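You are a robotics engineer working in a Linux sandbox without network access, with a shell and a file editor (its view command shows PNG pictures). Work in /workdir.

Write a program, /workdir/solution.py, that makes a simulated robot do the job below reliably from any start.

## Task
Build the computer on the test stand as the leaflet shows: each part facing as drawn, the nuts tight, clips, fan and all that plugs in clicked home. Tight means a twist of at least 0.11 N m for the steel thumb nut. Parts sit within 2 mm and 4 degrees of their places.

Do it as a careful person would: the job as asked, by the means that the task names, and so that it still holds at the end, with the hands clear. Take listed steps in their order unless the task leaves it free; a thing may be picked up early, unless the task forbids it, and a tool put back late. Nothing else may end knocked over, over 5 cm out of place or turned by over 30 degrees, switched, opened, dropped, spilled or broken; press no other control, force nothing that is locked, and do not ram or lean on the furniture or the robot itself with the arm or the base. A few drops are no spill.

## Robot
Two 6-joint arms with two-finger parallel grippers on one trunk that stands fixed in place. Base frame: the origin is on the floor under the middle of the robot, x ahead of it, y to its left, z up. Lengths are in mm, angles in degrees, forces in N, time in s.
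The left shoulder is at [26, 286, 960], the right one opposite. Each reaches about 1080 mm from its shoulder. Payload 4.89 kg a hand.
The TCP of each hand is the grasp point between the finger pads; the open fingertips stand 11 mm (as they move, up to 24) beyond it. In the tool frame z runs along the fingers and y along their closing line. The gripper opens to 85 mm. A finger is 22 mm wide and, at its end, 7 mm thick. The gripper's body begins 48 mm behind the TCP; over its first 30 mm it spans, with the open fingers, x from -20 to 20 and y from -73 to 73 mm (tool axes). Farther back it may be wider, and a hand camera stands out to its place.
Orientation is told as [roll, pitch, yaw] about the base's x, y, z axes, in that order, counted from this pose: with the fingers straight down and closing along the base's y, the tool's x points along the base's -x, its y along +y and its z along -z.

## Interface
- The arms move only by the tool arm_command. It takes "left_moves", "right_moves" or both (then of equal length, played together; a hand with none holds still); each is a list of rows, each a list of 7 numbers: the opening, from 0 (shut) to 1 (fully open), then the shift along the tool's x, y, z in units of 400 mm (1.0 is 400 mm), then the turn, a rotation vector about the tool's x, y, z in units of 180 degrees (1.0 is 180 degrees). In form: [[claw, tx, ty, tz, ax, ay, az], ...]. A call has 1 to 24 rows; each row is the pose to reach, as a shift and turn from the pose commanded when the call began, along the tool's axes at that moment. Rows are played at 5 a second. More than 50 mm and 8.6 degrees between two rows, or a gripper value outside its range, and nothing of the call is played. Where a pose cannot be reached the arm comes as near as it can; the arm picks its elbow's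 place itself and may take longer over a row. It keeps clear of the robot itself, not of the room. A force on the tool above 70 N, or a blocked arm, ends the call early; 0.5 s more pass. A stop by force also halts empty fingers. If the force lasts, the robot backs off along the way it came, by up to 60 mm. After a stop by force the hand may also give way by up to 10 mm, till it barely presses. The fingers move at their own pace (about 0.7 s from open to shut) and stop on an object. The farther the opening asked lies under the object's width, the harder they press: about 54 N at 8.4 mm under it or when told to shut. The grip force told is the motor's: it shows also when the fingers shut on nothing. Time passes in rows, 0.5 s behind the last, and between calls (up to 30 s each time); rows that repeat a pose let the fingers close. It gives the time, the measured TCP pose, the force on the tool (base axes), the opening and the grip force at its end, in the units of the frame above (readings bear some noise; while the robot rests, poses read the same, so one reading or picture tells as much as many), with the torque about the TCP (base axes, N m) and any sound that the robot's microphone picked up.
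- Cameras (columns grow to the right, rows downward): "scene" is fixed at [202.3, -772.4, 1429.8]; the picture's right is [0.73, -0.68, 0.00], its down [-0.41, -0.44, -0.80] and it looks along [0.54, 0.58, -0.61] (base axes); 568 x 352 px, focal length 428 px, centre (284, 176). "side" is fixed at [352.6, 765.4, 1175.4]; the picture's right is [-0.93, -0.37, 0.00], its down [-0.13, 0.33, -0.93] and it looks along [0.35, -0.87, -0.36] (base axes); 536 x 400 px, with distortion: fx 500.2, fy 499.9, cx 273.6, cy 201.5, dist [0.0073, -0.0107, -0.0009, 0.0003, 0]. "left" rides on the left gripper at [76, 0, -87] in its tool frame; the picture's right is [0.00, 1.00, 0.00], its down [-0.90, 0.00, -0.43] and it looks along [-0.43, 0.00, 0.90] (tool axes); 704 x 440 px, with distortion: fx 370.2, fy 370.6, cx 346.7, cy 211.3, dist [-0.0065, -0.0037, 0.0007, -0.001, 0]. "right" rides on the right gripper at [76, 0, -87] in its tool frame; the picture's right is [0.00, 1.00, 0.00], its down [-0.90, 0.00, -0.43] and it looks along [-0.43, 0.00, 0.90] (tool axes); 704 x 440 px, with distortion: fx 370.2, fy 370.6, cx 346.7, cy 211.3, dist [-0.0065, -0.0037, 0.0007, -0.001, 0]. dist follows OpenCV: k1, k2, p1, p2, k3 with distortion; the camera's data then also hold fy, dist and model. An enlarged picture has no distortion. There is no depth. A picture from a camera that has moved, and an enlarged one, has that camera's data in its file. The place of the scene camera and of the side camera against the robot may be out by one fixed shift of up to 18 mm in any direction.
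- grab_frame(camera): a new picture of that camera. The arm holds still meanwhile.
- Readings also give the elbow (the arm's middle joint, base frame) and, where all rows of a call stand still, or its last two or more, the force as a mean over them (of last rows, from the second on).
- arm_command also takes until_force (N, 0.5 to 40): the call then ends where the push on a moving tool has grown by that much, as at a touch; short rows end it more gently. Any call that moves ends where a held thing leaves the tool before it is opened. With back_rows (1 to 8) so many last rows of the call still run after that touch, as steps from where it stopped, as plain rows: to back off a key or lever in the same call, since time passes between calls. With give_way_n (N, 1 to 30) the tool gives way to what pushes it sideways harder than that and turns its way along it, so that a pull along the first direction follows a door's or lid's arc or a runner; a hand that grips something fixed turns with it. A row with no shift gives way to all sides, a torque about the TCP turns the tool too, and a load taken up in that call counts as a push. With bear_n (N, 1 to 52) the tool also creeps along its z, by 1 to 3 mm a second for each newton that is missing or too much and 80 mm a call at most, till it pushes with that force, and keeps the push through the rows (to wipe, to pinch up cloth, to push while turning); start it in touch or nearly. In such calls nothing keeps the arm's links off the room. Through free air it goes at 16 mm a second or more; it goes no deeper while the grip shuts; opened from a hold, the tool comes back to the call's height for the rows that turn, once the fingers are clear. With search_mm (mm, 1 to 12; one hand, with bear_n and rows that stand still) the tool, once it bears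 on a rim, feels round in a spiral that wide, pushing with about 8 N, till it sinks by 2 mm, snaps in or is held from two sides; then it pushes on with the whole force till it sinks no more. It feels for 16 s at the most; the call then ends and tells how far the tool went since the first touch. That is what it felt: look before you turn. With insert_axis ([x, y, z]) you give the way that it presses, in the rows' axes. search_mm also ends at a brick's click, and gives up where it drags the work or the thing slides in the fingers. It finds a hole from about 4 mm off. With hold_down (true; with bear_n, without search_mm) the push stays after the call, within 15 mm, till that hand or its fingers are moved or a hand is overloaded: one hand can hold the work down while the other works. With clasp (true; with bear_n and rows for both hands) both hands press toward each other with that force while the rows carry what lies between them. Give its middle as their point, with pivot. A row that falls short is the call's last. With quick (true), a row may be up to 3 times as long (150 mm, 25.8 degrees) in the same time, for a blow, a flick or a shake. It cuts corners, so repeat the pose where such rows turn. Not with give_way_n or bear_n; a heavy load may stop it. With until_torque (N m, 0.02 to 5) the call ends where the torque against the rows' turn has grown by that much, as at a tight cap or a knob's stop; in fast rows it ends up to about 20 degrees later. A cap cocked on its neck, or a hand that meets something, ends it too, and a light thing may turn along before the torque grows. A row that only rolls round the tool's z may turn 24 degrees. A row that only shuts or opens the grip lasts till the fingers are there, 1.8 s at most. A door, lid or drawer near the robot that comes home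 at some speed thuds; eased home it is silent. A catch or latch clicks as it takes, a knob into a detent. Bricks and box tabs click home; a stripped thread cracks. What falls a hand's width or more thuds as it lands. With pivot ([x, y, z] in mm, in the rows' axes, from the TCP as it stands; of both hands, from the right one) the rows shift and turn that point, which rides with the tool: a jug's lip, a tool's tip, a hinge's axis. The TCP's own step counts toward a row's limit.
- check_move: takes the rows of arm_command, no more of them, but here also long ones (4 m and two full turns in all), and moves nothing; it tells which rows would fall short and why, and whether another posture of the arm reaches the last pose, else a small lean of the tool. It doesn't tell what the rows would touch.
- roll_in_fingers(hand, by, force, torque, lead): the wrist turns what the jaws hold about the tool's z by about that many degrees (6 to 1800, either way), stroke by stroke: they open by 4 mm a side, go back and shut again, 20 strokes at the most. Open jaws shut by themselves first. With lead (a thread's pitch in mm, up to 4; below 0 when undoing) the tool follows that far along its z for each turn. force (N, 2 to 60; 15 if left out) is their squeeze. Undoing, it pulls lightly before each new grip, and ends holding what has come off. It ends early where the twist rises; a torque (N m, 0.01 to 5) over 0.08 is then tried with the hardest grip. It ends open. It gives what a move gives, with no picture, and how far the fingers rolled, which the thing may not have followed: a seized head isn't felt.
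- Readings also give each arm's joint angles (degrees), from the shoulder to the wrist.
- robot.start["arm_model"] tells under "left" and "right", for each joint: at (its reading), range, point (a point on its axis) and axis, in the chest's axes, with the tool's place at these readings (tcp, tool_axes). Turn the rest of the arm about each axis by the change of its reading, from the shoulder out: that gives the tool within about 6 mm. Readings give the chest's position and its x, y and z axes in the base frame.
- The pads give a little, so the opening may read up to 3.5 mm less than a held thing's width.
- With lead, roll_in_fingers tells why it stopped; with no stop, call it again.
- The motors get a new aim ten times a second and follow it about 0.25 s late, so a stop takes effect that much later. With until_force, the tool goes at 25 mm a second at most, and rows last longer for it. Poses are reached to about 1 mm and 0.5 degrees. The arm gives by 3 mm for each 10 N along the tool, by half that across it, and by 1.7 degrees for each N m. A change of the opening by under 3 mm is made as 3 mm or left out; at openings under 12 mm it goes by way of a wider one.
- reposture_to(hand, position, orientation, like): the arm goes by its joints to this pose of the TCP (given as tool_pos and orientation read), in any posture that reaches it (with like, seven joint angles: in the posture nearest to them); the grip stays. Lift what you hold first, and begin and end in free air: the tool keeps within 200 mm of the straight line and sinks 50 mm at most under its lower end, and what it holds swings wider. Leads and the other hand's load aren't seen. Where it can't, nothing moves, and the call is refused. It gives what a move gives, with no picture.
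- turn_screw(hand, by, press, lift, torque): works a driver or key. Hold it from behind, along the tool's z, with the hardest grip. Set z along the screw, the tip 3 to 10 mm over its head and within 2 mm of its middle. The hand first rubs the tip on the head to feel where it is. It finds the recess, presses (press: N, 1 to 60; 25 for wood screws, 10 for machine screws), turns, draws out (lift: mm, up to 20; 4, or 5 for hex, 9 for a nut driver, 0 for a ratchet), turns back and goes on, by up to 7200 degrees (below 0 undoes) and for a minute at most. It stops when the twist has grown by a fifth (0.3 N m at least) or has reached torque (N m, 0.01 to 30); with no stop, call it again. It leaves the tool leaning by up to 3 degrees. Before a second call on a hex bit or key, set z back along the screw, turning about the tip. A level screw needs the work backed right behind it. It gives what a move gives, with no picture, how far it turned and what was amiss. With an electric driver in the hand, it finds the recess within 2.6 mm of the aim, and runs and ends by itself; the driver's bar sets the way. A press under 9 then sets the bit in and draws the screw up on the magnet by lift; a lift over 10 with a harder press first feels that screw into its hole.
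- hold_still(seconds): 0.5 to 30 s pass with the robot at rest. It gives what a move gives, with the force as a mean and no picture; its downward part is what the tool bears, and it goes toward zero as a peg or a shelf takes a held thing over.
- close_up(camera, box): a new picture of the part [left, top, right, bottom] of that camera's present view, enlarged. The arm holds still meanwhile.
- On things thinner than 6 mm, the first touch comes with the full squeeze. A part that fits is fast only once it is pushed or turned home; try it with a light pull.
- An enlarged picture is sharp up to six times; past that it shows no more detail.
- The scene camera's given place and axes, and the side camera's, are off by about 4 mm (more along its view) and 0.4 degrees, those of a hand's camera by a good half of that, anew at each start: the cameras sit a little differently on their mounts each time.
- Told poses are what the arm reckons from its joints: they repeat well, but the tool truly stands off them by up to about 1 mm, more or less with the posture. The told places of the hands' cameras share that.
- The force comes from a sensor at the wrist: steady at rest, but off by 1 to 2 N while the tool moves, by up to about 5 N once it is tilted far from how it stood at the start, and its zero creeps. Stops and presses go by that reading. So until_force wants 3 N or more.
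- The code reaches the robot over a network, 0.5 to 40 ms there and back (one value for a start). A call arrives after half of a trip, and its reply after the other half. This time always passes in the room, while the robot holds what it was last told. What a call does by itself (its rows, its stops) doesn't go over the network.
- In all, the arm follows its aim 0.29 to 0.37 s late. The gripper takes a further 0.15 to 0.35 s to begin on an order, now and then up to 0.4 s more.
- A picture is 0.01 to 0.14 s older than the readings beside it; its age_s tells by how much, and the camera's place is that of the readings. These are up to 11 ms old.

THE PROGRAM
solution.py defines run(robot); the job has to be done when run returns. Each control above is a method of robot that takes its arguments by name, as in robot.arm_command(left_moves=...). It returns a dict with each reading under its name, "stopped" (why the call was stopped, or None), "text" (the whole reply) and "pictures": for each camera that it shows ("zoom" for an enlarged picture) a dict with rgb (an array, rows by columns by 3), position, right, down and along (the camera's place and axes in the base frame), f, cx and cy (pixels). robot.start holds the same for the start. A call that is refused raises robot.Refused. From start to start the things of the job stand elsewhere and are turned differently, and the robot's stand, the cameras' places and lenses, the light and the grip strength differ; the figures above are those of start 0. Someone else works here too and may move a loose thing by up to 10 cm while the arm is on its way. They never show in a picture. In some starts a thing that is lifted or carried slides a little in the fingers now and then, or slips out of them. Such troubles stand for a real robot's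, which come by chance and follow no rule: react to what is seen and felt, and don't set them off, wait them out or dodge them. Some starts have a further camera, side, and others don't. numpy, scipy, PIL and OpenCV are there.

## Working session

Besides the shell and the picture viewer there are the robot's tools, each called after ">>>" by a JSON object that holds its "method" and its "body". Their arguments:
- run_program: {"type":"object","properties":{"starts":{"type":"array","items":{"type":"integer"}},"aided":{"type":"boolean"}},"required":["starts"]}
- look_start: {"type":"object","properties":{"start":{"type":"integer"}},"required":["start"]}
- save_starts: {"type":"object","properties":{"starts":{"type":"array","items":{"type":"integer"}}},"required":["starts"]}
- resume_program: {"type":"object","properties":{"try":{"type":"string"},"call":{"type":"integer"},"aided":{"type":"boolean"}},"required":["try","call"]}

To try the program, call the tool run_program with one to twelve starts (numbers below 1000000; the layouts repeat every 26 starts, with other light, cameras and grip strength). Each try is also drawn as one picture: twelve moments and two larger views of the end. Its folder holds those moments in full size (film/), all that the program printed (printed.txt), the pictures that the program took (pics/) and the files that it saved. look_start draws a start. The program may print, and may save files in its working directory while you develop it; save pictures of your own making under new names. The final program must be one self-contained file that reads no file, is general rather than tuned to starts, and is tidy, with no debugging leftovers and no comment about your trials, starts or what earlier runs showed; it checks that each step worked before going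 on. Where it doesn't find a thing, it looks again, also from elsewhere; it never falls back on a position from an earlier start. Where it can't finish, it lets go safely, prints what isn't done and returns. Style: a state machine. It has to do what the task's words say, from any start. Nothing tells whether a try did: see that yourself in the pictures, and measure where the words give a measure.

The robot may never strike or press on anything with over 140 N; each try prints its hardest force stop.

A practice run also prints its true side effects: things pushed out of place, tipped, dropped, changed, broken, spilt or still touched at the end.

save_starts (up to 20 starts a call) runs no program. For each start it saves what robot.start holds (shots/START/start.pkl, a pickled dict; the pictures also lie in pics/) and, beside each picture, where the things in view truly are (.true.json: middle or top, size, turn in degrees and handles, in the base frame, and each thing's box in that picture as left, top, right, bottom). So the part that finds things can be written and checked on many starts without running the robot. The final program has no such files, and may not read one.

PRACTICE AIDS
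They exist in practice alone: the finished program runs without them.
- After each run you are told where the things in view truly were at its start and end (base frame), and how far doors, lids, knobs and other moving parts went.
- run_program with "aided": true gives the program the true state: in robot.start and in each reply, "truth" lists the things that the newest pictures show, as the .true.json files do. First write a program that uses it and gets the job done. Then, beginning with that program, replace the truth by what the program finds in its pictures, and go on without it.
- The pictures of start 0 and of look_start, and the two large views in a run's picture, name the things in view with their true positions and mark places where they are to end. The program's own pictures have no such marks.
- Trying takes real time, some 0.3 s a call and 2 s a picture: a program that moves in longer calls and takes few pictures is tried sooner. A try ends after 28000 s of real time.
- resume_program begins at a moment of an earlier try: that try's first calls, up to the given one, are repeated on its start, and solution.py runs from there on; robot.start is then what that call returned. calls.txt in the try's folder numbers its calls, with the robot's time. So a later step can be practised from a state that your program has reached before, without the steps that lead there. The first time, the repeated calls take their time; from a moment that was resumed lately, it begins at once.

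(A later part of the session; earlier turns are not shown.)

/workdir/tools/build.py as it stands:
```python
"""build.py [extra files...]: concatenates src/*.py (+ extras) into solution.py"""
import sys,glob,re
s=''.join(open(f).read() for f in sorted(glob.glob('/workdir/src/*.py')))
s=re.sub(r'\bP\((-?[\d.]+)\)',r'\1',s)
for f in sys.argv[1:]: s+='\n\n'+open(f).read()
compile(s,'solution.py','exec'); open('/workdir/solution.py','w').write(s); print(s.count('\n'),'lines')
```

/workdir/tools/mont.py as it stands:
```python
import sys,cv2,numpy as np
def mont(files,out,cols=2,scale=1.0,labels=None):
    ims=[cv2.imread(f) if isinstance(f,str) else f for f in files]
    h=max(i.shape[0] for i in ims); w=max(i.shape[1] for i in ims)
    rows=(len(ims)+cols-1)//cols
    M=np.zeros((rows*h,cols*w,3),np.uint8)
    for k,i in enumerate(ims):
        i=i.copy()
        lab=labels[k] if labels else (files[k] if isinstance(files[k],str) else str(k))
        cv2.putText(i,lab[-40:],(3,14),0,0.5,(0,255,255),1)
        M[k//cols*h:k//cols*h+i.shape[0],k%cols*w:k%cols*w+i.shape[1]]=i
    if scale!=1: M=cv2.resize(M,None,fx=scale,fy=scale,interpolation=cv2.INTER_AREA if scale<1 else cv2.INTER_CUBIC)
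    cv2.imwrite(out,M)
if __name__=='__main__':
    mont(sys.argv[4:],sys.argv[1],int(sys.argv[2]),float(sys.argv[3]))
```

```bash
cd /workdir; cat src/o_hands.py
```

```text
# ----------------------------------------------------------------------------
# Handling: picking up, laying down, passing over, fitting, pressing and tightening.
# ----------------------------------------------------------------------------

TOUCH, DRAG, WIGGLE = 4.0, 7.0, 1.3
THREAD_START = 4.3
THREAD_TURN = 2150.0
NUT_OPENING = NUT_WIDTH + 5
SNUG, TIGHT = 0.12, 0.2
FIRM_PUSHES, ROCKING_PUSHES, HARD_PUSHES = (22, 30, 37, 43, 48), (45, 51), (54, 58, 62)
FINGERTIP_PUSHES = (15, 27, 38, 47, 54, 60, 65)


class Push:
    """A hand that bears down on a point of a part, on its way to a goal."""

    def __init__(self, arm, goal, point):
        self.arm, self.goal, self.point = arm, goal, point
        self.snaps, self.centre = arm.snaps, vec(0, 0, 0)

    @property
    def clicked(self):
        return self.arm.snaps > self.snaps

    @property
    def height(self):
        return self.arm.pose[2, 3] - self.goal[2, 3]

    def _aim(self, force):
        offset = self.centre + self.height * EZ
        return self.arm.bearing(shifted(self.goal, offset), self.point + offset, -force * EZ)

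    def _hold(self, aims):
        if self.arm.play(aims) and not self.clicked:
            raise Trouble("the push was stopped")

    def bear(self, forces, low, wiggle=0.0):
        """Push with growing forces, each for as long as the part sinks, till a click or till it is low enough."""
        ring = wiggle * direction(np.arange(0, 360, 45))
        for force in forces:
            before = np.inf
            while low < self.height < before - 1.2 and not self.clicked:
                before, aim = self.height, self._aim(force)
                self._hold([aim, *shifted(aim, ring[:8 * bool(wiggle)]), aim, aim])

    def rock(self, forces, axis, low):
        """Push with growing forces while tipping the part to and fro about an axis, till a click or till it is low enough."""
        for force, angle in itertools.product(forces, (3, -3, 0)):
            if self.height > low and not self.clicked:
                self._hold([turned(self._aim(force), axis, angle, self.point + 5 * EZ)] * 3)

    def seek(self, headings):
        """Slide the part outward along headings, under a light push, till it sinks.  Tells whether it is in a hole."""
        start, held = self.height, 0
        for angle in headings:
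            aim = self._aim(7)
            self.arm.follow([aim] * 2)
            self.arm.play(shifted(aim, direction(angle) * vec(1, 2, 3, 4, 4)[:, None]), until_force=8)
            place = (self.arm.pose[:3, 3] - self.goal[:3, 3]) * (1, 1, 0)
            if self.height < start - 0.9 or self.clicked:
                self.centre = place
                return True
            held += length(place - self.centre) < 1.6
            if held == 4:
                return True
        return False

    def ease(self):
        self.arm.follow([self._aim(0.5)] * 2)


class Twist:
    """A hand that turns a nut on its stud.  The arm gives to the nut in each grip, which shows better where the stud is."""

    def __init__(self, arm, tool, centre):
        self.arm, self.tool, self.centre, self.seen = arm, tool, centre, centre
        self.step = 22.5 if angle_between(tool[:3, 2], -EZ) < 0.1 else 7.5

    def _arc(self, start, end, step):
        angles = np.linspace(start, end, math.ceil(abs(end - start) / step) + 1)
        return [turned(self.tool, EZ, -angle, self.centre) for angle in angles]

    def _follow_the_nut(self):
        closing = self.arm.pose[:3, 1] * (1, 1, 0)
        offset = self.centre + 0.7 * closing * ((self.arm.pose[:3, 3] - self.centre) @ closing) - self.seen
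        centre = self.seen + offset * min(1.0, 1.5 / max(length(offset), 0.1))
        self.tool, self.centre = shifted(self.tool, centre - self.centre), centre

    def stroke(self, angle, firmly):
        """Go back, grip and turn.  Tells whether the nut withstood; one that does may also push light fingers aside."""
        arm = self.arm
        back = [arm.aim] + self._arc((heading(self.tool[:3, 1]) - heading(arm.aim[:3, 1]) + 45) % 360 - 45, 0, self.step)
        arm.follow(back + [self.tool] * 3, [NUT_OPENING] * (len(back) + 1) + [0 if firmly else NUT_WIDTH - 3.5] * 2)
        if not arm.grips(NUT_WIDTH - 1):
            raise Trouble("the nut is not on its stud")
        self._follow_the_nut()
        if max(distance(arm.pose, arm.aim)) > 2:
            arm.aim = arm.pose
        arc = self._arc(0, angle, 3 if firmly else self.step)
        stop = arm.play(arc, until_torque=TIGHT if firmly else SNUG) or ""
        pushed_aside = "left the tool" in stop or min(distance(arm.pose, np.array(arc))[0]) > 2.5
        if not pushed_aside:
            self._follow_the_nut()
        return "torque" in stop or (pushed_aside and not firmly)


class Crew(Lookout):
    """Handles the parts.  Each skill checks its outcome and raises Trouble where that is wrong."""

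    @property
    def holder(self):
        return next((arm for arm in self.arms if arm.grasp), None)

    def widest(self, tool, grasp, margins=(14, 10, 7)):
        """The widest useful opening for which there is room round a grasp and on the way to it."""
        tools = backed(tool, vec(0, 8, 18, 30)[:, None])
        obstacles = Boxes.joined([self.scene.obstacles([grasp.thing]), Boxes.at(grasp.thing.kind.shape.hull, tool @ grasp.hold)])
        openings = np.minimum(grasp.width + vec(*margins), FULL_OPENING)
        roomy = (opening for opening in openings if Boxes.at(finger_spans(opening), tools, 0).gaps(obstacles, 1)[0] > 0.8
                 and Boxes.at(body_spans(opening), tools, 0).gaps(self.scene.obstacles([grasp.thing]), 3)[0] > 2)
        return next(roomy, min(grasp.width + 4.5, FULL_OPENING))

    def _close_in(self, arm, tool, grasp, deeper=0.0):
        """Feel the way from before a thing to its grasp, or a little deeper, and shut the fingers; they draw back if that fails."""
        opening = arm.asked
        arm.settle(backed(tool, APPROACH - 10))
        short = 0.0
        if arm.feel(shifted(tool, -deeper * EZ), 6):
            short = (tool[:3, 3] - arm.pose[:3, 3]) @ tool[:3, 2]
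            arm.follow([backed(arm.pose, 0.8)] * 2)
        if short < 2.5:
            arm.set_opening(0)
            if arm.grips(grasp.width, grasp.exact):
                return
        arm.let_go(opening)
        raise Trouble("the fingers met something on their way" if short >= 2.5 else "the fingers did not shut on the part as planned")

    def pick(self, way):
        arm, grasp, thing = way.arm, way.grasp, way.grasp.thing
        kind, placed = thing.kind, way.tool @ grasp.hold
        trust, deeper = 0.7 ** len(thing.failed_grasps), min(1.3 * len(thing.failed_grasps), 2.6)
        thing.failed_grasps.append(way.tool)
        self.travel(arm, backed(way.tool, APPROACH), self.widest(way.tool, grasp))
        views, others = [arm.look(thing.centre, kind.shape.radius + 14)], self.scene.occluders(kind, placed, thing)
        fit = fit_shape(kind.shape, placed, views, 2.5, (placed, stiffness(0.8, 0.8)), others)
        if fit.count > 25 and judge(kind, fit.pose, views, others) < 0.45 * trust * min(thing.score, 0.8):
            raise Trouble(f"the {kind.name} is no longer where it was")
        self._close_in(arm, fit.pose @ inverse(grasp.hold), grasp, deeper)
        arm.grasp, thing.held, thing.pose = grasp, True, fit.pose
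        arm.draw_back(EZ, LIFT)
        if not arm.grips(grasp.width, grasp.exact):
            raise Trouble(f"the {kind.name} did not come along")
        thing.failed_grasps.pop()

    def nudge(self, way, thing):
        """Set shut fingertips down behind a thing or on it, and move it over what it lies on."""
        arm, ahead = way.arm, unit(way.shift)
        thing.failed_grasps.append(way.tool)
        self.travel(arm, backed(way.tool, 25), 0)
        arm.settle(backed(way.tool, 22))
        if arm.feel(backed(way.tool, -6 if way.on_top else -0.5), TOUCH, 3):
            tips = apply(arm.pose, fingertip_reach(0) * EZ)
            arm.follow([arm.bearing(arm.pose, tips, -DRAG * EZ) if way.on_top else shifted(arm.pose, EZ)] * 2)
        start = arm.pose[:3, 3]
        arm.feel(shifted(arm.aim, way.shift), 12 + DRAG * way.on_top)
        thing.pose, thing.exact = shifted(thing.pose, max((arm.pose[:3, 3] - start) @ ahead - 4, 0) * ahead), False
        arm.draw_back(EZ if way.on_top else -ahead, 4)
        arm.draw_back(-arm.aim[:3, 2], 25)

    def still_holds(self, arm):
        """Whether a hand has its thing; the opening tells, but for thin things, which have to be seen."""
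        grasp, kind = arm.grasp, arm.grasp.thing.kind
        if arm.opening > 1.5 or grasp.width > 5:
            return arm.opening > 1.5
        views = [arm.look(apply(arm.held_pose, kind.shape.centre), kind.shape.radius + 10)]
        return self._fit_held(arm.pose, grasp, views, ())[0] > POSSIBLE

    def put_down(self, way):
        arm, thing = way.arm, way.grasp.thing
        self.travel(arm, shifted(way.tool, 18 * EZ))
        if arm.feel(shifted(way.tool, -8 * EZ), TOUCH):
            arm.follow([shifted(arm.pose, 0.7 * EZ)] * 2)
        thing.failed_grasps = []
        arm.let_go(self.widest(arm.pose, way.grasp))

    def lay_off(self, arm):
        """Get rid of a held thing: on a free spot, or else gently on whatever is under it."""
        try:
            way = self.planner.way_down(arm, arm.grasp, arm.grasp.thing.pose)
            if way:
                self.put_down(way)
        finally:
            if arm.grasp:
                arm.feel(shifted(arm.aim, (self.scene.level - arm.aim[2, 3]) * EZ), TOUCH)
                arm.let_go(min(arm.opening + 12, FULL_OPENING))

    @staticmethod
    def _fit_held(tool, grasp, views, others):
        """Fit a held thing to views, nearby first and then as if it had slid.  Gives (score, pose)."""
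        kind, start = grasp.thing.kind, tool @ grasp.hold
        results = []
        for reach, shift, turn in ((3, (1.5, 0.5, 1.5), (1.5, 3, 1.5)), (10, (6, 0.7, 6), (3, 12, 3))):
            placed = fit_shape(kind.shape, start, views, reach, (start, stiffness(shift, turn, tool)), others, budget=350).pose
            results.append((judge(kind, placed, views, others) * (0.93 if results else 1), placed))
            if results[0][0] > 0.7:
                break
        return max(results, key=lambda result: result[0])

    def pass_over(self, way):
        """Bring a held thing to a meeting place, where the other hand takes it."""
        taker, giver, thing = way.arm, self.other(way.arm), way.grasp.thing
        shape, giving = thing.kind.shape, giver.grasp
        self.travel(giver, way.tool @ way.grasp.hold @ inverse(giving.hold))
        self.travel(taker, backed(way.tool, APPROACH + 10), self.widest(way.tool, way.grasp))
        views = [arm.look(apply(giver.held_pose, shape.centre), shape.radius + 14) for arm in (taker, giver)]
        views[0].blockers += giver.hand()
        score, placed = self._fit_held(giver.pose, giving, views, ())
        if score < POSSIBLE:
            raise Trouble(f"the {thing.kind.name} is not in the hand as it should be")
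        shift, turn = distance(placed, giver.held_pose)
        giving.hold = inverse(giver.pose) @ placed
        if shift > 5 or turn > 7:
            raise Trouble(f"the {thing.kind.name} has slid in the fingers")
        placed = fit_shape(shape, placed, views[:1], 2, (placed, stiffness(0.8, 0.5))).pose
        self._close_in(taker, placed @ inverse(way.grasp.hold), way.grasp)
        giver.grasp, taker.grasp = None, way.grasp
        giver.let_go(self.widest(giver.pose, giving))
        if not taker.grips(way.grasp.width):
            raise Trouble(f"the {thing.kind.name} was lost between the hands")

    def _measure(self, arm, base, seat):
        """See a held part over its seat with both cameras and correct its hold.  Gives the seat as this arm reckons it."""
        grasp, kind, watcher = arm.grasp, arm.grasp.thing.kind, self.other(arm)
        point = (seat[:3, 3] + apply(arm.held_pose, kind.shape.centre)) / 2
        half = max(48, 0.9 * kind.shape.radius)
        views = [arm.look(point, half)]
        held = [(kind.shape, arm.held_pose)]
        targets = np.vstack([apply(arm.held_pose, kind.shape.corners[::2] * 0.8), seat[:3, 3] + kind.entry * EZ])
        own_side, near_side = heading(views[0].position - point), heading(watcher.kinematics.base - point)
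        sides = sorted((own_side + 90, own_side - 90), key=lambda side: abs(wrap(side - near_side)))
        for side in [near_side - 40, near_side + 40] if kind is BOARD else [near_side + np.clip(wrap(sides[0] - near_side), -50, 50)]:
            view = self.observe(watcher, point, half, (52, side, 200 + kind.shape.radius), targets)
            if view:
                view.blockers += arm.hand()
                views.append(view)
        self.park(watcher)
        corrections = [self.register(view, base, seat[:3, 3], held) for view in views]
        tool, others = corrections[0] @ arm.pose, self.scene.occluders(kind, arm.held_pose)
        score, placed = self._fit_held(tool, grasp, views, others)
        if score < POSSIBLE:
            raise Trouble(f"the {kind.name} is not in the hand as it should be")
        rivals = [(judge(kind, rival, views, others), rival) for rival in look_alikes(kind, placed)]
        placed = max([(1.2 * score, placed)] + rivals, key=lambda result: result[0])[1]
        grasp.hold = inverse(tool) @ placed
        return inverse(corrections[0]) @ seat

    def insert(self, way, base):
        """Bring a held part into its seat and let it go.  Tells whether it clicked."""
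        arm, grasp, kind = way.arm, way.grasp, way.grasp.thing.kind
        self.travel(arm, shifted(way.tool, (kind.entry + HOVER + 6) * EZ))
        expected, seat = grasp.hold, way.tool @ grasp.hold
        seat = self._measure(arm, base, seat)
        shift, turn = distance(expected, grasp.hold)
        if turn > 12 or ((shift > 2.5 or turn > 4) and not self.planner.way_in(arm, grasp, seat)):
            raise Trouble(f"the {kind.name} has slid in the fingers")
        if kind.turns == ROUND:
            seat = pose(seat[:3, 3], rot_between(arm.held_pose[:3, 2], seat[:3, 2]) @ arm.held_pose[:3, :3])
        goal = shifted(seat, THREAD_START * (kind is NUT) * EZ) @ inverse(grasp.hold)
        arm.settle(shifted(seat @ inverse(grasp.hold), (kind.entry + 3) * EZ))
        push, low = Push(arm, goal, seat[:3, 3]), -3 if kind.clicks else 0.7
        arm.feel(shifted(goal, -4 * EZ), TOUCH, 3)
        push.bear((9, 14), low, WIGGLE)
        slack = 1.2 * (kind.clicks or kind is PROCESSOR)
        found = push.clicked or push.height < 1.4 + slack
        if not found and push.seek(heading(seat[:3, 0]) + vec(0, 180, 90, 270, 45, 225, 135, 315)):
            push.bear((9, 14, 20, 26) if kind is MEMORY else (9, 14), max(low, 5.0 * (kind is MEMORY)), WIGGLE)
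            found = push.height < (6.7 if kind is MEMORY else 5.8 if kind.clicks else 2.2 + slack)
        if kind.clicks and (found or push.height < 5.4):
            low = max(push.height - 8, low)
            push.bear(FIRM_PUSHES, low)
            push.rock(ROCKING_PUSHES * (kind is MEMORY), seat[:3, 0], low)
            push.bear(HARD_PUSHES, low)
        if kind is NUT and found:
            push.bear((9,), -THREAD_START / 2)
        push.ease()
        if kind is NUT and push.height < -THREAD_START / 2:
            grasp.hold, grasp.thing.pose = (spun(NUT, placed, rot(EY, 180)) for placed in (grasp.hold, arm.held_pose))
            raise Trouble("the nut slides over the thread, so it is upside down")
        if not (found or push.clicked):
            raise Trouble(f"the {kind.name} stands {push.height:.1f} mm over its seat")
        arm.let_go(self.widest(arm.pose, grasp, (10, 7)))
        return push.clicked

    def seat_error(self, thing, base, arm=None):
        """How a part stands off its seat: (sideways, height, turn); seen from where an arm is, or else from two sides."""
        kind, seat = thing.kind, thing.pose
        views = [arm.look(thing.centre, max(48, 0.9 * kind.shape.radius))] if arm else self.close_views(thing)
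        for view in views:
            self.register(view, base, seat[:3, 3])
        others = self.scene.occluders(kind, seat, thing)
        prior = seat, stiffness((0.5, 0.5, 3) if arm else 3, (2, 2, 1.5) if arm else 5)
        placed = fit_shape(kind.shape, seat, views, 5, prior, others).pose
        return kind.offset(placed, seat) if judge(kind, placed, views, others) >= 0.3 else (np.inf, np.inf, np.inf)

    def _come_over(self, arm, tool, opening, thing, base):
        """Bring a hand over a fitted part.  Gives what has to be done to poses there for this arm's reckoning."""
        self.travel(arm, shifted(tool, 14 * EZ), opening)
        return inverse(self.register(arm.look(thing.centre, 55), base, thing.pose[:3, 3]))

    def press(self, thing, base):
        """Press a part home with shut fingertips.  Tells whether it clicked."""
        way = self.planner.way_to_press(thing)
        if not way:
            raise Trouble(f"no fingertip gets at the {thing.kind.name}")
        arm = way.arm
        correction = self._come_over(arm, way.tool, 0, thing, base)
        goal = correction @ way.tool
        arm.settle(shifted(goal, 11 * EZ))
        push = Push(arm, goal, apply(correction @ thing.pose, EZ * thing.kind.shape.high[2]))
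        if arm.feel(shifted(goal, -5 * EZ), TOUCH, 3):
            push.centre = (arm.pose[:3, 3] - goal[:3, 3]) * (1, 1, 0)
            push.bear(FINGERTIP_PUSHES if thing.kind.clicks else (10,), -3)
            push.ease()
        arm.draw_back(EZ, 20)
        return push.clicked

    @staticmethod
    def _straddle(arm, tool):
        """Feel the open fingers down beside a nut, if need be a little to either side.  Gives that shift."""
        for shift in np.outer((0, 1.5, -1.5), tool[:3, 1]):
            arm.settle(shifted(tool, shift + 14 * EZ))
            if not arm.feel(shifted(tool, shift), 6) or arm.pose[2, 3] < tool[2, 3] + 2.5:
                return shift
        raise Trouble("the fingers met something beside the nut")

    def tighten(self, nut, base):
        """Turn a nut down its stud, stroke by stroke, until it withstands a firm twist.  Gives the way that did it."""
        cost, tool, stroke, arm = min(((*self.planner.strokes(arm, nut), arm) for arm in self.arms), key=lambda arc: arc[0])
        if not np.isfinite(cost):
            raise Trouble("no hand can turn the nut")
        centre = apply(self._come_over(arm, tool, NUT_OPENING, nut, base), nut.pose[:3, 3])
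        tool = shifted(tool, centre - nut.pose[:3, 3])
        try:
            shift = self._straddle(arm, tool)
            twist = Twist(arm, shifted(tool, shift), centre + shift)
            total = withstood = 0
            while withstood < 3:
                firmly = withstood > 0 or total > 1.25 * THREAD_TURN
                angle = min(stroke, 60) if firmly else stroke
                withstood = withstood + 1 if twist.stroke(angle, firmly) else 0
                total += angle
                if total > 2.5 * THREAD_TURN:
                    raise Trouble("the nut does not get tight")
            return Way(cost, arm, tool, None)
        finally:
            arm.aim = arm.pose
            arm.let_go(NUT_OPENING)
```

```bash
cd /workdir; export OMP_NUM_THREADS=1; python tools/build.py exp/wrap.py; ls runs/050_start66/ck | tail -8; cat > cfg.py <<'E'
stop_step=13
resume='050_start66/ck/1050_locate.pkl'
E
tools/lg 050_start66 1030 1060 170 | head -60
```

```text
3492 lines
1190_locate.pkl
1202_choose.pkl
1202_locate.pkl
1213_choose.pkl
1213_locate.pkl
1226_choose.pkl
1226_locate.pkl
1237_choose.pkl
[1030] CHOOSE memory module step 12 t=2626 cpu=144 
[1030] LOCATE memory module step 12 t=2626 cpu=144 
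[1034]   relocate memory module True 0.66 [156.9  -0.4   2.9][-174.7  -89.6  175.2] moved [-0.8  2.  -1.3] err 
[1034] LOCATE graphics card step 12 t=2633 cpu=144 
[1038]   relocate graphics card True 0.65 [235.9  53.4  25.8][ 91.2   0.4 -31.2] moved [ 0.3  0.4 -0.7] err 
[1038]   way_aside r8/t1/w57 in part [-2.5 13.3 28.7][ -90.    0. -180.] 0.1s
[1038] PICK graphics card step 12 t=2641 cpu=144 
[1041]   pregrasp [-0.1  1.2  0.4] open 71.4
[1043]   feel {'until_force': 6} False [-0.1  0.5 -0.1] F [-0.7  0.7  0.1]
[1044]   grips True 58.0 57.4
[1045]   grips True 58.0 57.4
[1045] PUT_DOWN graphics card step 12 t=2657 cpu=145 r14/t1/w57 in part [-2.5 13.3 28.7][ -90.    0. -180.]
[1047]   feel {'until_force': 4.0} True [ 0.3 -0.1  9.9] F [-0.9  0.4  0.3]
[1050] CHOOSE graphics card step 12 t=2669 cpu=145 
[1050] LOCATE memory module step 12 t=2669 cpu=145 
[1054]   relocate memory module True 0.70 [156.8  -0.5   2.8][-179.7  -89.2 -179.8] moved [-0.1  0.1 -0.2] err 
[1054]   way_to_seat NONE 0.0s
[1054]   way_to_nudge r41/t0 shift [16. -0.  0.] 0.5s
[1054]   way_aside r41/t0 shift [16. -0.  0.] 0.6s
[1054] NUDGE memory module step 12 t=2676 cpu=146 
[1057]   feel {'until_force': 4.0} True [-0.4 -0.3  6.5] F [0.4 0.2 1.3]
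[1059]   feel {'until_force': 19.0} True [-11.3  -0.1   3.8] F [-0.8  0.5  1.5]
```

>>> {"method": "resume_program", "body": {"try": "050_start66", "call": 1050}}

```text
start 66: the program ran to its end; ended at 2872 s after 97 calls; force stops 0; side effects: none; picture: runs/051_start66/film.png
truly, at the start (base frame, mm): mainboard middle [885.0, 155.0, 769.0], turned -90.0 degrees; processor middle [684.0, 13.0, 756.0], turned -7.0 degrees; finned cooler middle [694.0, -106.0, 758.0], turned -91.0 degrees; steel thumb nut middle [622.0, -14.0, 745.0], turned 162.0 degrees; steel thumb nut middle [763.0, -115.0, 751.0], turned -158.0 degrees; steel thumb nut middle [635.0, 311.0, 745.0], turned -169.0 degrees; steel thumb nut middle [749.0, 2.0, 745.0], turned -127.0 degrees; storage stick middle [685.0, -226.0, 745.0], turned 91.0 degrees; cooler clip middle [763.0, 223.0, 746.0], turned 75.0 degrees; cooler clip middle [715.0, 298.0, 746.0], turned -59.0 degrees; cooler fan middle [688.0, -322.0, 747.0], turned 94.0 degrees; desktop memory module middle [890.0, -453.0, 764.0], turned -90.0 degrees; desktop memory module middle [890.0, -491.0, 764.0], turned -90.0 degrees; power module middle [777.0, -182.0, 751.0], turned 100.0 degrees; network card middle [670.0, -429.0, 744.0], turned 38.0 degrees; graphics card middle [917.0, -242.0, 754.0], turned -80.0 degrees
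truly, at the end (base frame, mm): mainboard middle [865.0, -120.0, 773.0], turned -90.0 degrees; processor middle [913.0, -98.0, 767.0], turned -90.0 degrees; finned cooler middle [913.0, -98.0, 788.0], turned -90.0 degrees; steel thumb nut middle [782.0, -17.0, 765.0], turned 41.0 degrees; steel thumb nut middle [948.0, -17.0, 765.0], turned 103.0 degrees; steel thumb nut middle [948.0, -223.0, 765.0], turned -37.0 degrees; steel thumb nut middle [782.0, -223.0, 765.0], turned 24.0 degrees; storage stick middle [864.0, -80.0, 767.0], turned -90.0 degrees; cooler clip middle [914.0, -52.0, 793.0], turned -152.0 degrees; cooler clip middle [913.0, -144.0, 793.0], turned -104.0 degrees; cooler fan middle [913.0, -98.0, 809.0], turned 89.0 degrees; desktop memory module middle [877.0, -171.0, 777.0], turned -90.0 degrees; desktop memory module middle [877.0, -193.0, 777.0], turned -91.0 degrees; power module middle [716.0, 104.0, 757.0], turned 31.0 degrees; network card middle [670.0, -429.0, 744.0], turned 38.0 degrees; graphics card middle [687.0, -119.0, 748.0], turned -30.0 degrees
step 13 calls 1147 t 2872 real 215 cpu 9 mem 188
```

```bash
cd /workdir; echo "stop_step=99" > cfg.py; tools/lg 051_start66 1050 1150 170 | head -70; ls runs/050_start81 runs/050_start81/film; ls runs/050_start81/o | tail -30
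```

```text
[1050] LOCATE memory module step 12 t=0 cpu=2 
[1054]   relocate memory module True 0.67 [156.7  -0.5   2.9][-177.5  -89.2  178. ] moved [-0.1  0.2 -0.1] err 
[1054]   way_to_seat NONE 0.5s
[1054]   way_to_nudge r33/t0 shift [-134.    0.    0.] 0.2s
[1054]   way_aside r33/t0 shift [-134.    0.    0.] 0.4s
[1054] NUDGE memory module step 12 t=2676 cpu=3 
[1058]   feel {'until_force': 4.0} False [ 0.4 -0.1  0.1] F [-0.5  0.4  0.3]
[1060]   feel {'until_force': 12.0} False [-0.2 -0.3  0.7] F [ 0.2 -0.4  2.9]
[1062] CHOOSE memory module step 12 t=2700 cpu=3 
[1062] LOCATE memory module step 12 t=2700 cpu=3 
[1066]   relocate memory module True 0.62 [ 156.4 -125.5    2.6][ 171.8  -87.5 -171.9] moved [ 5.8  0.3 -0.7] err 
[1066]   way_to_seat NONE 0.0s
[1066]   way_to_nudge r36/t0 shift [-16.   0.   0.] 0.5s
[1066]   way_aside r36/t0 shift [-16.   0.   0.] 0.8s
[1066] NUDGE memory module step 12 t=2708 cpu=4 
[1069]   feel {'until_force': 4.0} True [0.2 0.2 6.5] F [0.  0.8 1.3]
[1071]   feel {'until_force': 19.0} False [1.9 0.1 3.4] F [4.  0.6 7.7]
[1073] CHOOSE memory module step 12 t=2725 cpu=4 
[1073] LOCATE memory module step 12 t=2725 cpu=4 
[1077]   relocate memory module True 0.62 [ 156.5 -125.6    2.8][ 172.   -87.3 -172.3] moved [10.5 -0.1  0.2] err 
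[1077]   way_to_seat NONE 0.1s
[1077]   way_to_nudge r42/t0 shift [-16.   0.   0.] 0.6s
[1077]   way_aside r27/t3/w31 in part [ 22.3 -19.   15.5][ 90.   0. -90.] 1.0s
[1077] PICK memory module step 12 t=2732 cpu=7 
[1079]   pregrasp [-0.3  0.1  2. ] open 45.0
[1083]   feel {'until_force': 6} False [-0.5  0.  -0.5] F [-1.5  1.5  0.4]
[1084]   grips True 32.0 31.0
[1085]   grips True 32.0 31.0
[1085]   way_over l20/t46/w6 in part [  0.  -58.5  51.7][180.  30. -90.] 0.1s
[1085] PASS_OVER memory module step 12 t=2750 cpu=8 
[1090]   held 2 1.12 change in tool [-0.5 -0.4 -0.5] [-3.  -0.5  0. ]
[1090]   pregrasp [ 1.1 -1.   1.4] open 20.4
[1092]   feel {'until_force': 6} False [-0.5 -0.2 -0.3] F [-1.7 -1.3  0.8]
[1093]   grips True 6.5 6.4
[1095]   grips True 6.5 6.4
[1095] INSERT memory module step 12 t=2773 cpu=8 l6/t30/w6 in part [  0.  -58.5  51.7][180.  30. -90.]
[1101]   register [ 0.4  0.  -0.4] [-0.   0.2  0.3]
[1101]   register [0.3 0.6 0.5] [-0.1 -0.1  0.2]
[1101]   held 2 0.96 change in tool [-0.4  0.1  0.6] [-0.3  0.1  0.1]
[1105]   feel {'until_force': 4.0} True [ 0.2  0.1 15.1] F [-2.1 -0.7  1.1]
[1106]      at [-0.1  0.1  9.4] [ 0.4  0.3 -0. ] F [-3.5 -0.5  6.8] 
[1107]      at [-0.  -0.   8.5] [0.4 0.3 0.1] F [-3.8 -0.7  8.2] 
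[1108]      at [-0.8  0.4  1.9] [0.5 1.1 0. ] F [-5.8  0.2  4.3] 
[1109]      at [-1.   0.1  0.4] [ 0.4  1.  -0. ] F [-6.4  0.5 11.9] 
[1110]      at [-1.  -0.   0.4] [ 0.4  1.  -0. ] F [-7.   1.2 14.6] 
[1111]      at [-0.8  0.1  0.4] [ 0.2  1.5 -0. ] F [-5.2 -0.7 21.2] 
[1112]      at [-0.5  0.2  0.4] [ 0.   2.3 -0. ] F [-6.3  0.6 28.1] 
[1113]      at [-0.3 -0.   0.4] [0.3 2.7 0.1] F [-5.6  1.4 35.2] 
[1114]      at [-0.1 -0.1  0.4] [0.4 3.2 0.1] F [-6.4  0.4 41.2] 
[1115]      at [ 0.1 -0.   0.4] [0.2 3.8 0.2] F [-4.3  0.5 46.2] 
[1124] CHECK memory module step 12 t=2830 cpu=8 
[1125]   register [ 0.5 -0.1 -0.3] [-0.   0.2  0.3]
[1125]   seat error [1.1 5.6 5.1]
[1131]   register [ 0.4 -0.7  0.3] [0.  0.1 0.3]
[1131]   register [-0.5  0.1 -0.5] [-0.1 -0.   0.2]
[1131]   seat error [0.7 5.7 5.5]
[1131] PRESS memory module step 12 t=2848 cpu=9 
[1131]   way_to_press r3/t0 shift None 0.0s
[1133]   register [ 0.2 -0.3  0.4] [-0.1  0.2  0.3]
[1137]   feel {'until_force': 4.0} True [ 0.1 -0.  13.1] F [-1.1  0.5  1.3]
[1138]      at [-0.  -0.   7.7] [ 0.  -0.5  0.1] F [-2.1  1.1 16.6] 
[1139]      at [0.6 0.1 5.5] [ 0.  -1.   0.1] F [ 0.4  1.6 23.8] 
[1140]      at [ 1.8 -0.   2.2] [-0.1 -1.   0.1] F [ 5.3  1.1 19.9] 
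[1141] TXT heard: snap
[1141]      at [ 2.6 -0.5  0.2] [ 0.  -0.7 -0. ] F [ 7.3  1.5 22.8] 
[1143] CHECK memory module step 12 t=2866 cpu=9 
[1147]   register [ 0.1 -0.5  0.1] [-0.   0.1  0.2]
[1147]   register [-0.4  0.2 -0.5] [-0.1 -0.   0.2]
[1147]   seat error [ 0.2 -0.6  0.7]
[1147] >> memory module fitted
runs/050_start81:
calls.txt
ck
film
film.png
log.txt
o
pics
printed.txt
replies.pkl
replies_001.pkl
replies_002.pkl
replies_003.pkl
solution.py
start.pkl

runs/050_start81/film:
00_0s.png
01_56s.png
02_130s.png
03_228s.png
04_370s.png
05_714s.png
06_884s.png
07_1219s.png
08_1502s.png
09_1849s.png
10_2521s.png
11_2729s.png
0977_95_held_network_card.jpg
0977_96_pre_network_card.jpg
0993_97_search.jpg
0997_98_loc_network_card.jpg
1001_99_loc_network_card.jpg
1003_00_pre_network_card.jpg
1016_01_held_network_card.jpg
1030_02_seat_network_card.jpg
1034_03_loc_graphics_card.jpg
1036_04_pre_graphics_card.jpg
1046_05_held_graphics_card.jpg
1046_06_pre_graphics_card.jpg
1057_07_held_graphics_card.jpg
1071_08_seat_graphics_card.jpg
1077_09_loc_diagnostic_card.jpg
1079_10_pre_diagnostic_card.jpg
1088_11_held_diagnostic_card.jpg
1088_12_pre_diagnostic_card.jpg
1100_13_held_diagnostic_card.jpg
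1109_14_seat_diagnostic_card.jpg
1114_15_loc_beeper.jpg
1116_16_pre_beeper.jpg
1126_17_held_beeper.jpg
1126_18_pre_beeper.jpg
1140_19_held_beeper.jpg
1149_20_seat_beeper.jpg
1153_21_loc_coin_cell.jpg
1155_22_pre_coin_cell.jpg
1164_23_held_coin_cell.jpg
1175_24_seat_coin_cell.jpg
```

View /workdir/runs/050_start81/film.png

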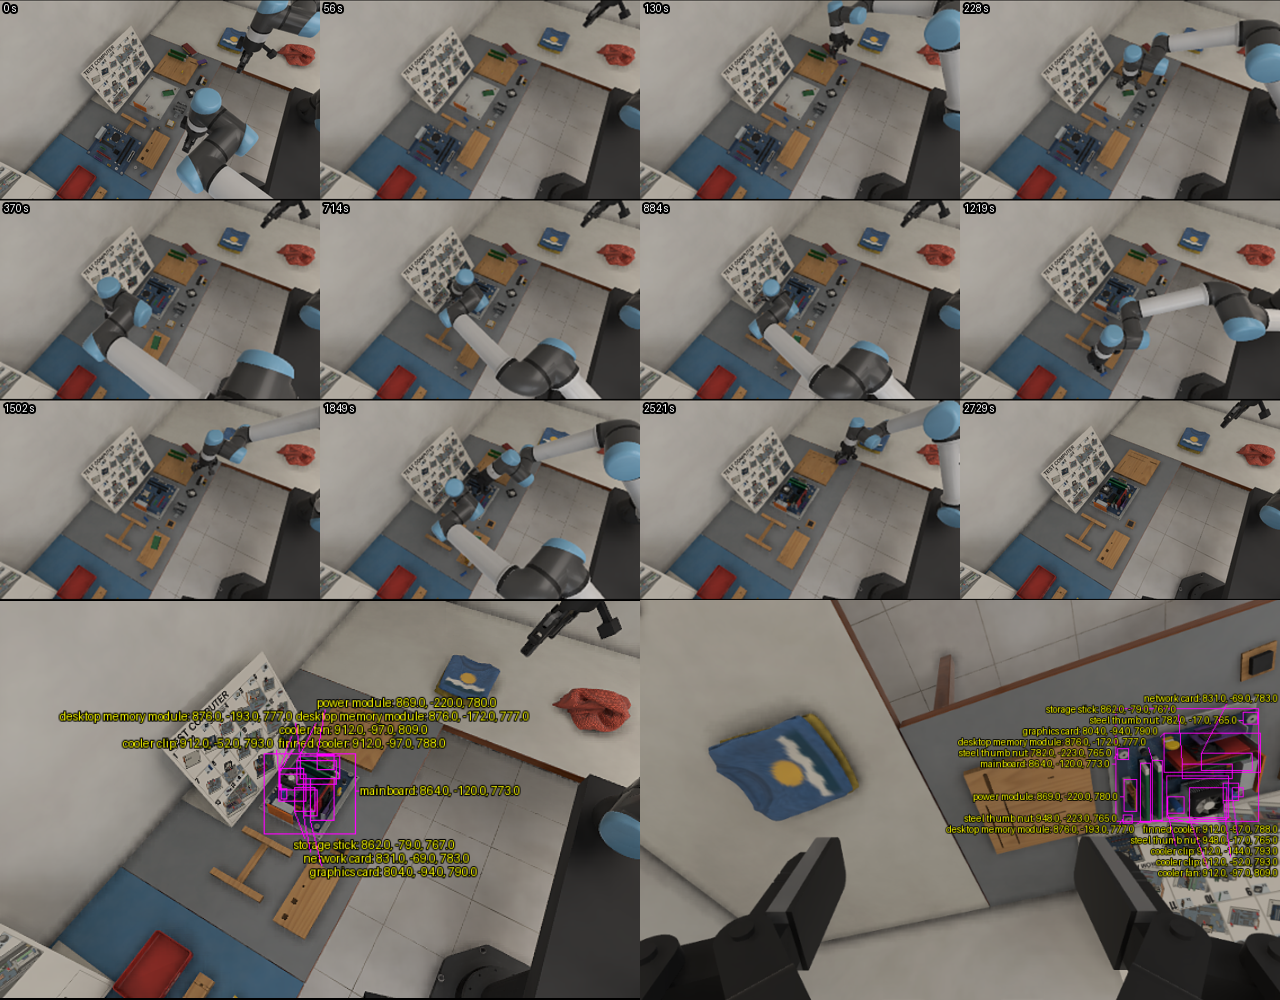

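```bash
cd /workdir; export OMP_NUM_THREADS=1; f=""; for s in 81 82 83; do for k in diagnostic_card beeper coin_cell; do f="$f $(ls runs/050_start$s/o/*seat_$k.jpg | tail -1)"; done; done; python tools/mont.py v/seats.png 3 0.75 $f; for s in 81 82 83 85 68 71 76 67 69; do echo == $s; grep -A400 'LOCATE diagnostic' runs/050_start$s/log.txt | grep -E 'seat error|heard|fitted' | tr '\n' ' ' | cut -c1-420; echo; done
```

```text
== 81
[1105] TXT heard: snap [1109]   seat error [ 0.4 -0.8  0.6] [1109] >> diagnostic card fitted [1145] TXT heard: snap [1149]   seat error [ 0.4 -2.   0.9] [1149] >> beeper fitted [1171] TXT heard: snap [1175]   seat error [0.4 0.4 0.8] [1175] >> coin cell fitted 

== 82
[197]   seat error [ 0.4 -0.   0.3] [197] >> mainboard fitted [257]   seat error [0.2 1.3 1.7] [262]   seat error [0.2 0.  1.2] [262] >> thumb nut fitted [426]   seat error [0.8 0.1 1.2] [426] >> thumb nut fitted [484]   seat error [0.7 0.5 1.7] [484] >> thumb nut fitted [574]   seat error [0.8 0.5 1. ] [574] >> thumb nut fitted [602]   seat error [0.4 0.2 1.5] [602] >> processor fitted [625] TXT heard: snap [629]   

== 83
[207]   seat error [0.6 0.3 0.1] [207] >> mainboard fitted [267]   seat error [0.3 0.4 1.1] [267] >> thumb nut fitted [402]   seat error [0.2 0.4 0.7] [402] >> thumb nut fitted [459]   seat error [ 0.5 -0.2  1.4] [459] >> thumb nut fitted [545]   seat error [ 0.4 -0.3  1. ] [545] >> thumb nut fitted [569]   seat error [ 0.3 -0.2  1.7] [569] >> processor fitted [590] TXT heard: snap [594]   seat error [ 0.4 -1.   0.6]

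== 85
[852] TXT heard: snap [856]   seat error [ 0.4 -1.1  0.6] [856] >> storage stick fitted [879]   seat error [ 0.5 -0.1  0.4] [879] >> cooler fitted [928] TXT heard: snap [932]   seat error [0.2 0.9 0.3] [932] >> cooler clip fitted [946] TXT heard: thud [982] TXT heard: snap [986]   seat error [0.2 0.3 0.3] [986] >> cooler clip fitted [1010] TXT heard: snap [1014]   seat error [ 0.5 -0.   0.2] [1014] >> fan fitted [105

== 68
[142]   seat error [0.5 0.2 0.2] [142] >> mainboard fitted [202]   seat error [0.7 0.8 1.8] [202] >> thumb nut fitted [344]   seat error [0.5 0.6 0.4] [344] >> thumb nut fitted [402]   seat error [0.8 0.5 2.5] [402] >> thumb nut fitted [514]   seat error [0.6 0.3 2. ] [514] >> thumb nut fitted [608]   seat error [0.6 0.6 2.5] [608] >> processor fitted [631] TXT heard: snap [635]   seat error [ 0.2 -0.5  0.8] [635] >>

== 71
[212]   seat error [0.9 0.2 0.2] [212] >> mainboard fitted [273]   seat error [0.9 0.8 1.7] [273] >> thumb nut fitted [466]   seat error [0.6 0.8 1.4] [466] >> thumb nut fitted [524]   seat error [0.8 0.2 1.3] [524] >> thumb nut fitted [612]   seat error [0.8 0.1 1.2] [612] >> thumb nut fitted [642]   seat error [ 0.5 -0.1  2. ] [642] >> processor fitted [666] TXT heard: snap [670]   seat error [ 0.3 -0.9  0.5] [670]

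== 76
[177]   seat error [0.4 0.5 0.2] [177] >> mainboard fitted [243]   seat error [0.1 1.3 1. ] [247]   seat error [0.6 0.1 0.7] [247] >> thumb nut fitted [390]   seat error [0.5 0.1 0.7] [390] >> thumb nut fitted [447]   seat error [0.2 1.  1.3] [447] >> thumb nut fitted [541]   seat error [0.3 0.6 0.8] [541] >> thumb nut fitted [570]   seat error [0.5 0.  1.4] [570] >> processor fitted [592] TXT heard: snap [596]   sea

== 67
[207]   seat error [1.1 0.2 0.2] [207] >> mainboard fitted [268]   seat error [1.  0.9 2. ] [268] >> thumb nut fitted [413]   seat error [0.8 0.6 0.5] [413] >> thumb nut fitted [470]   seat error [1.  1.  2.1] [470] >> thumb nut fitted [571]   seat error [1.1 0.9 1.9] [571] >> thumb nut fitted [641]   seat error [0.  0.4 2.3] [641] >> processor fitted [663] TXT heard: snap [667]   seat error [ 0.2 -0.7  1. ] [667] >>

== 69
[192]   seat error [1.  0.3 0.3] [192] >> mainboard fitted [246]   seat error [0.8 1.5 2. ] [251]   seat error [0.9 0.1 0.3] [251] >> thumb nut fitted [439]   seat error [0.8 0.3 0.8] [439] >> thumb nut fitted [494]   seat error [0.5 1.5 1.5] [498]   seat error [0.9 0.1 1.2] [498] >> thumb nut fitted [586]   seat error [0.5 0.6 1.2] [586] >> thumb nut fitted [616]   seat error [0.4 0.2 1.5] [616] >> processor fitted 
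```

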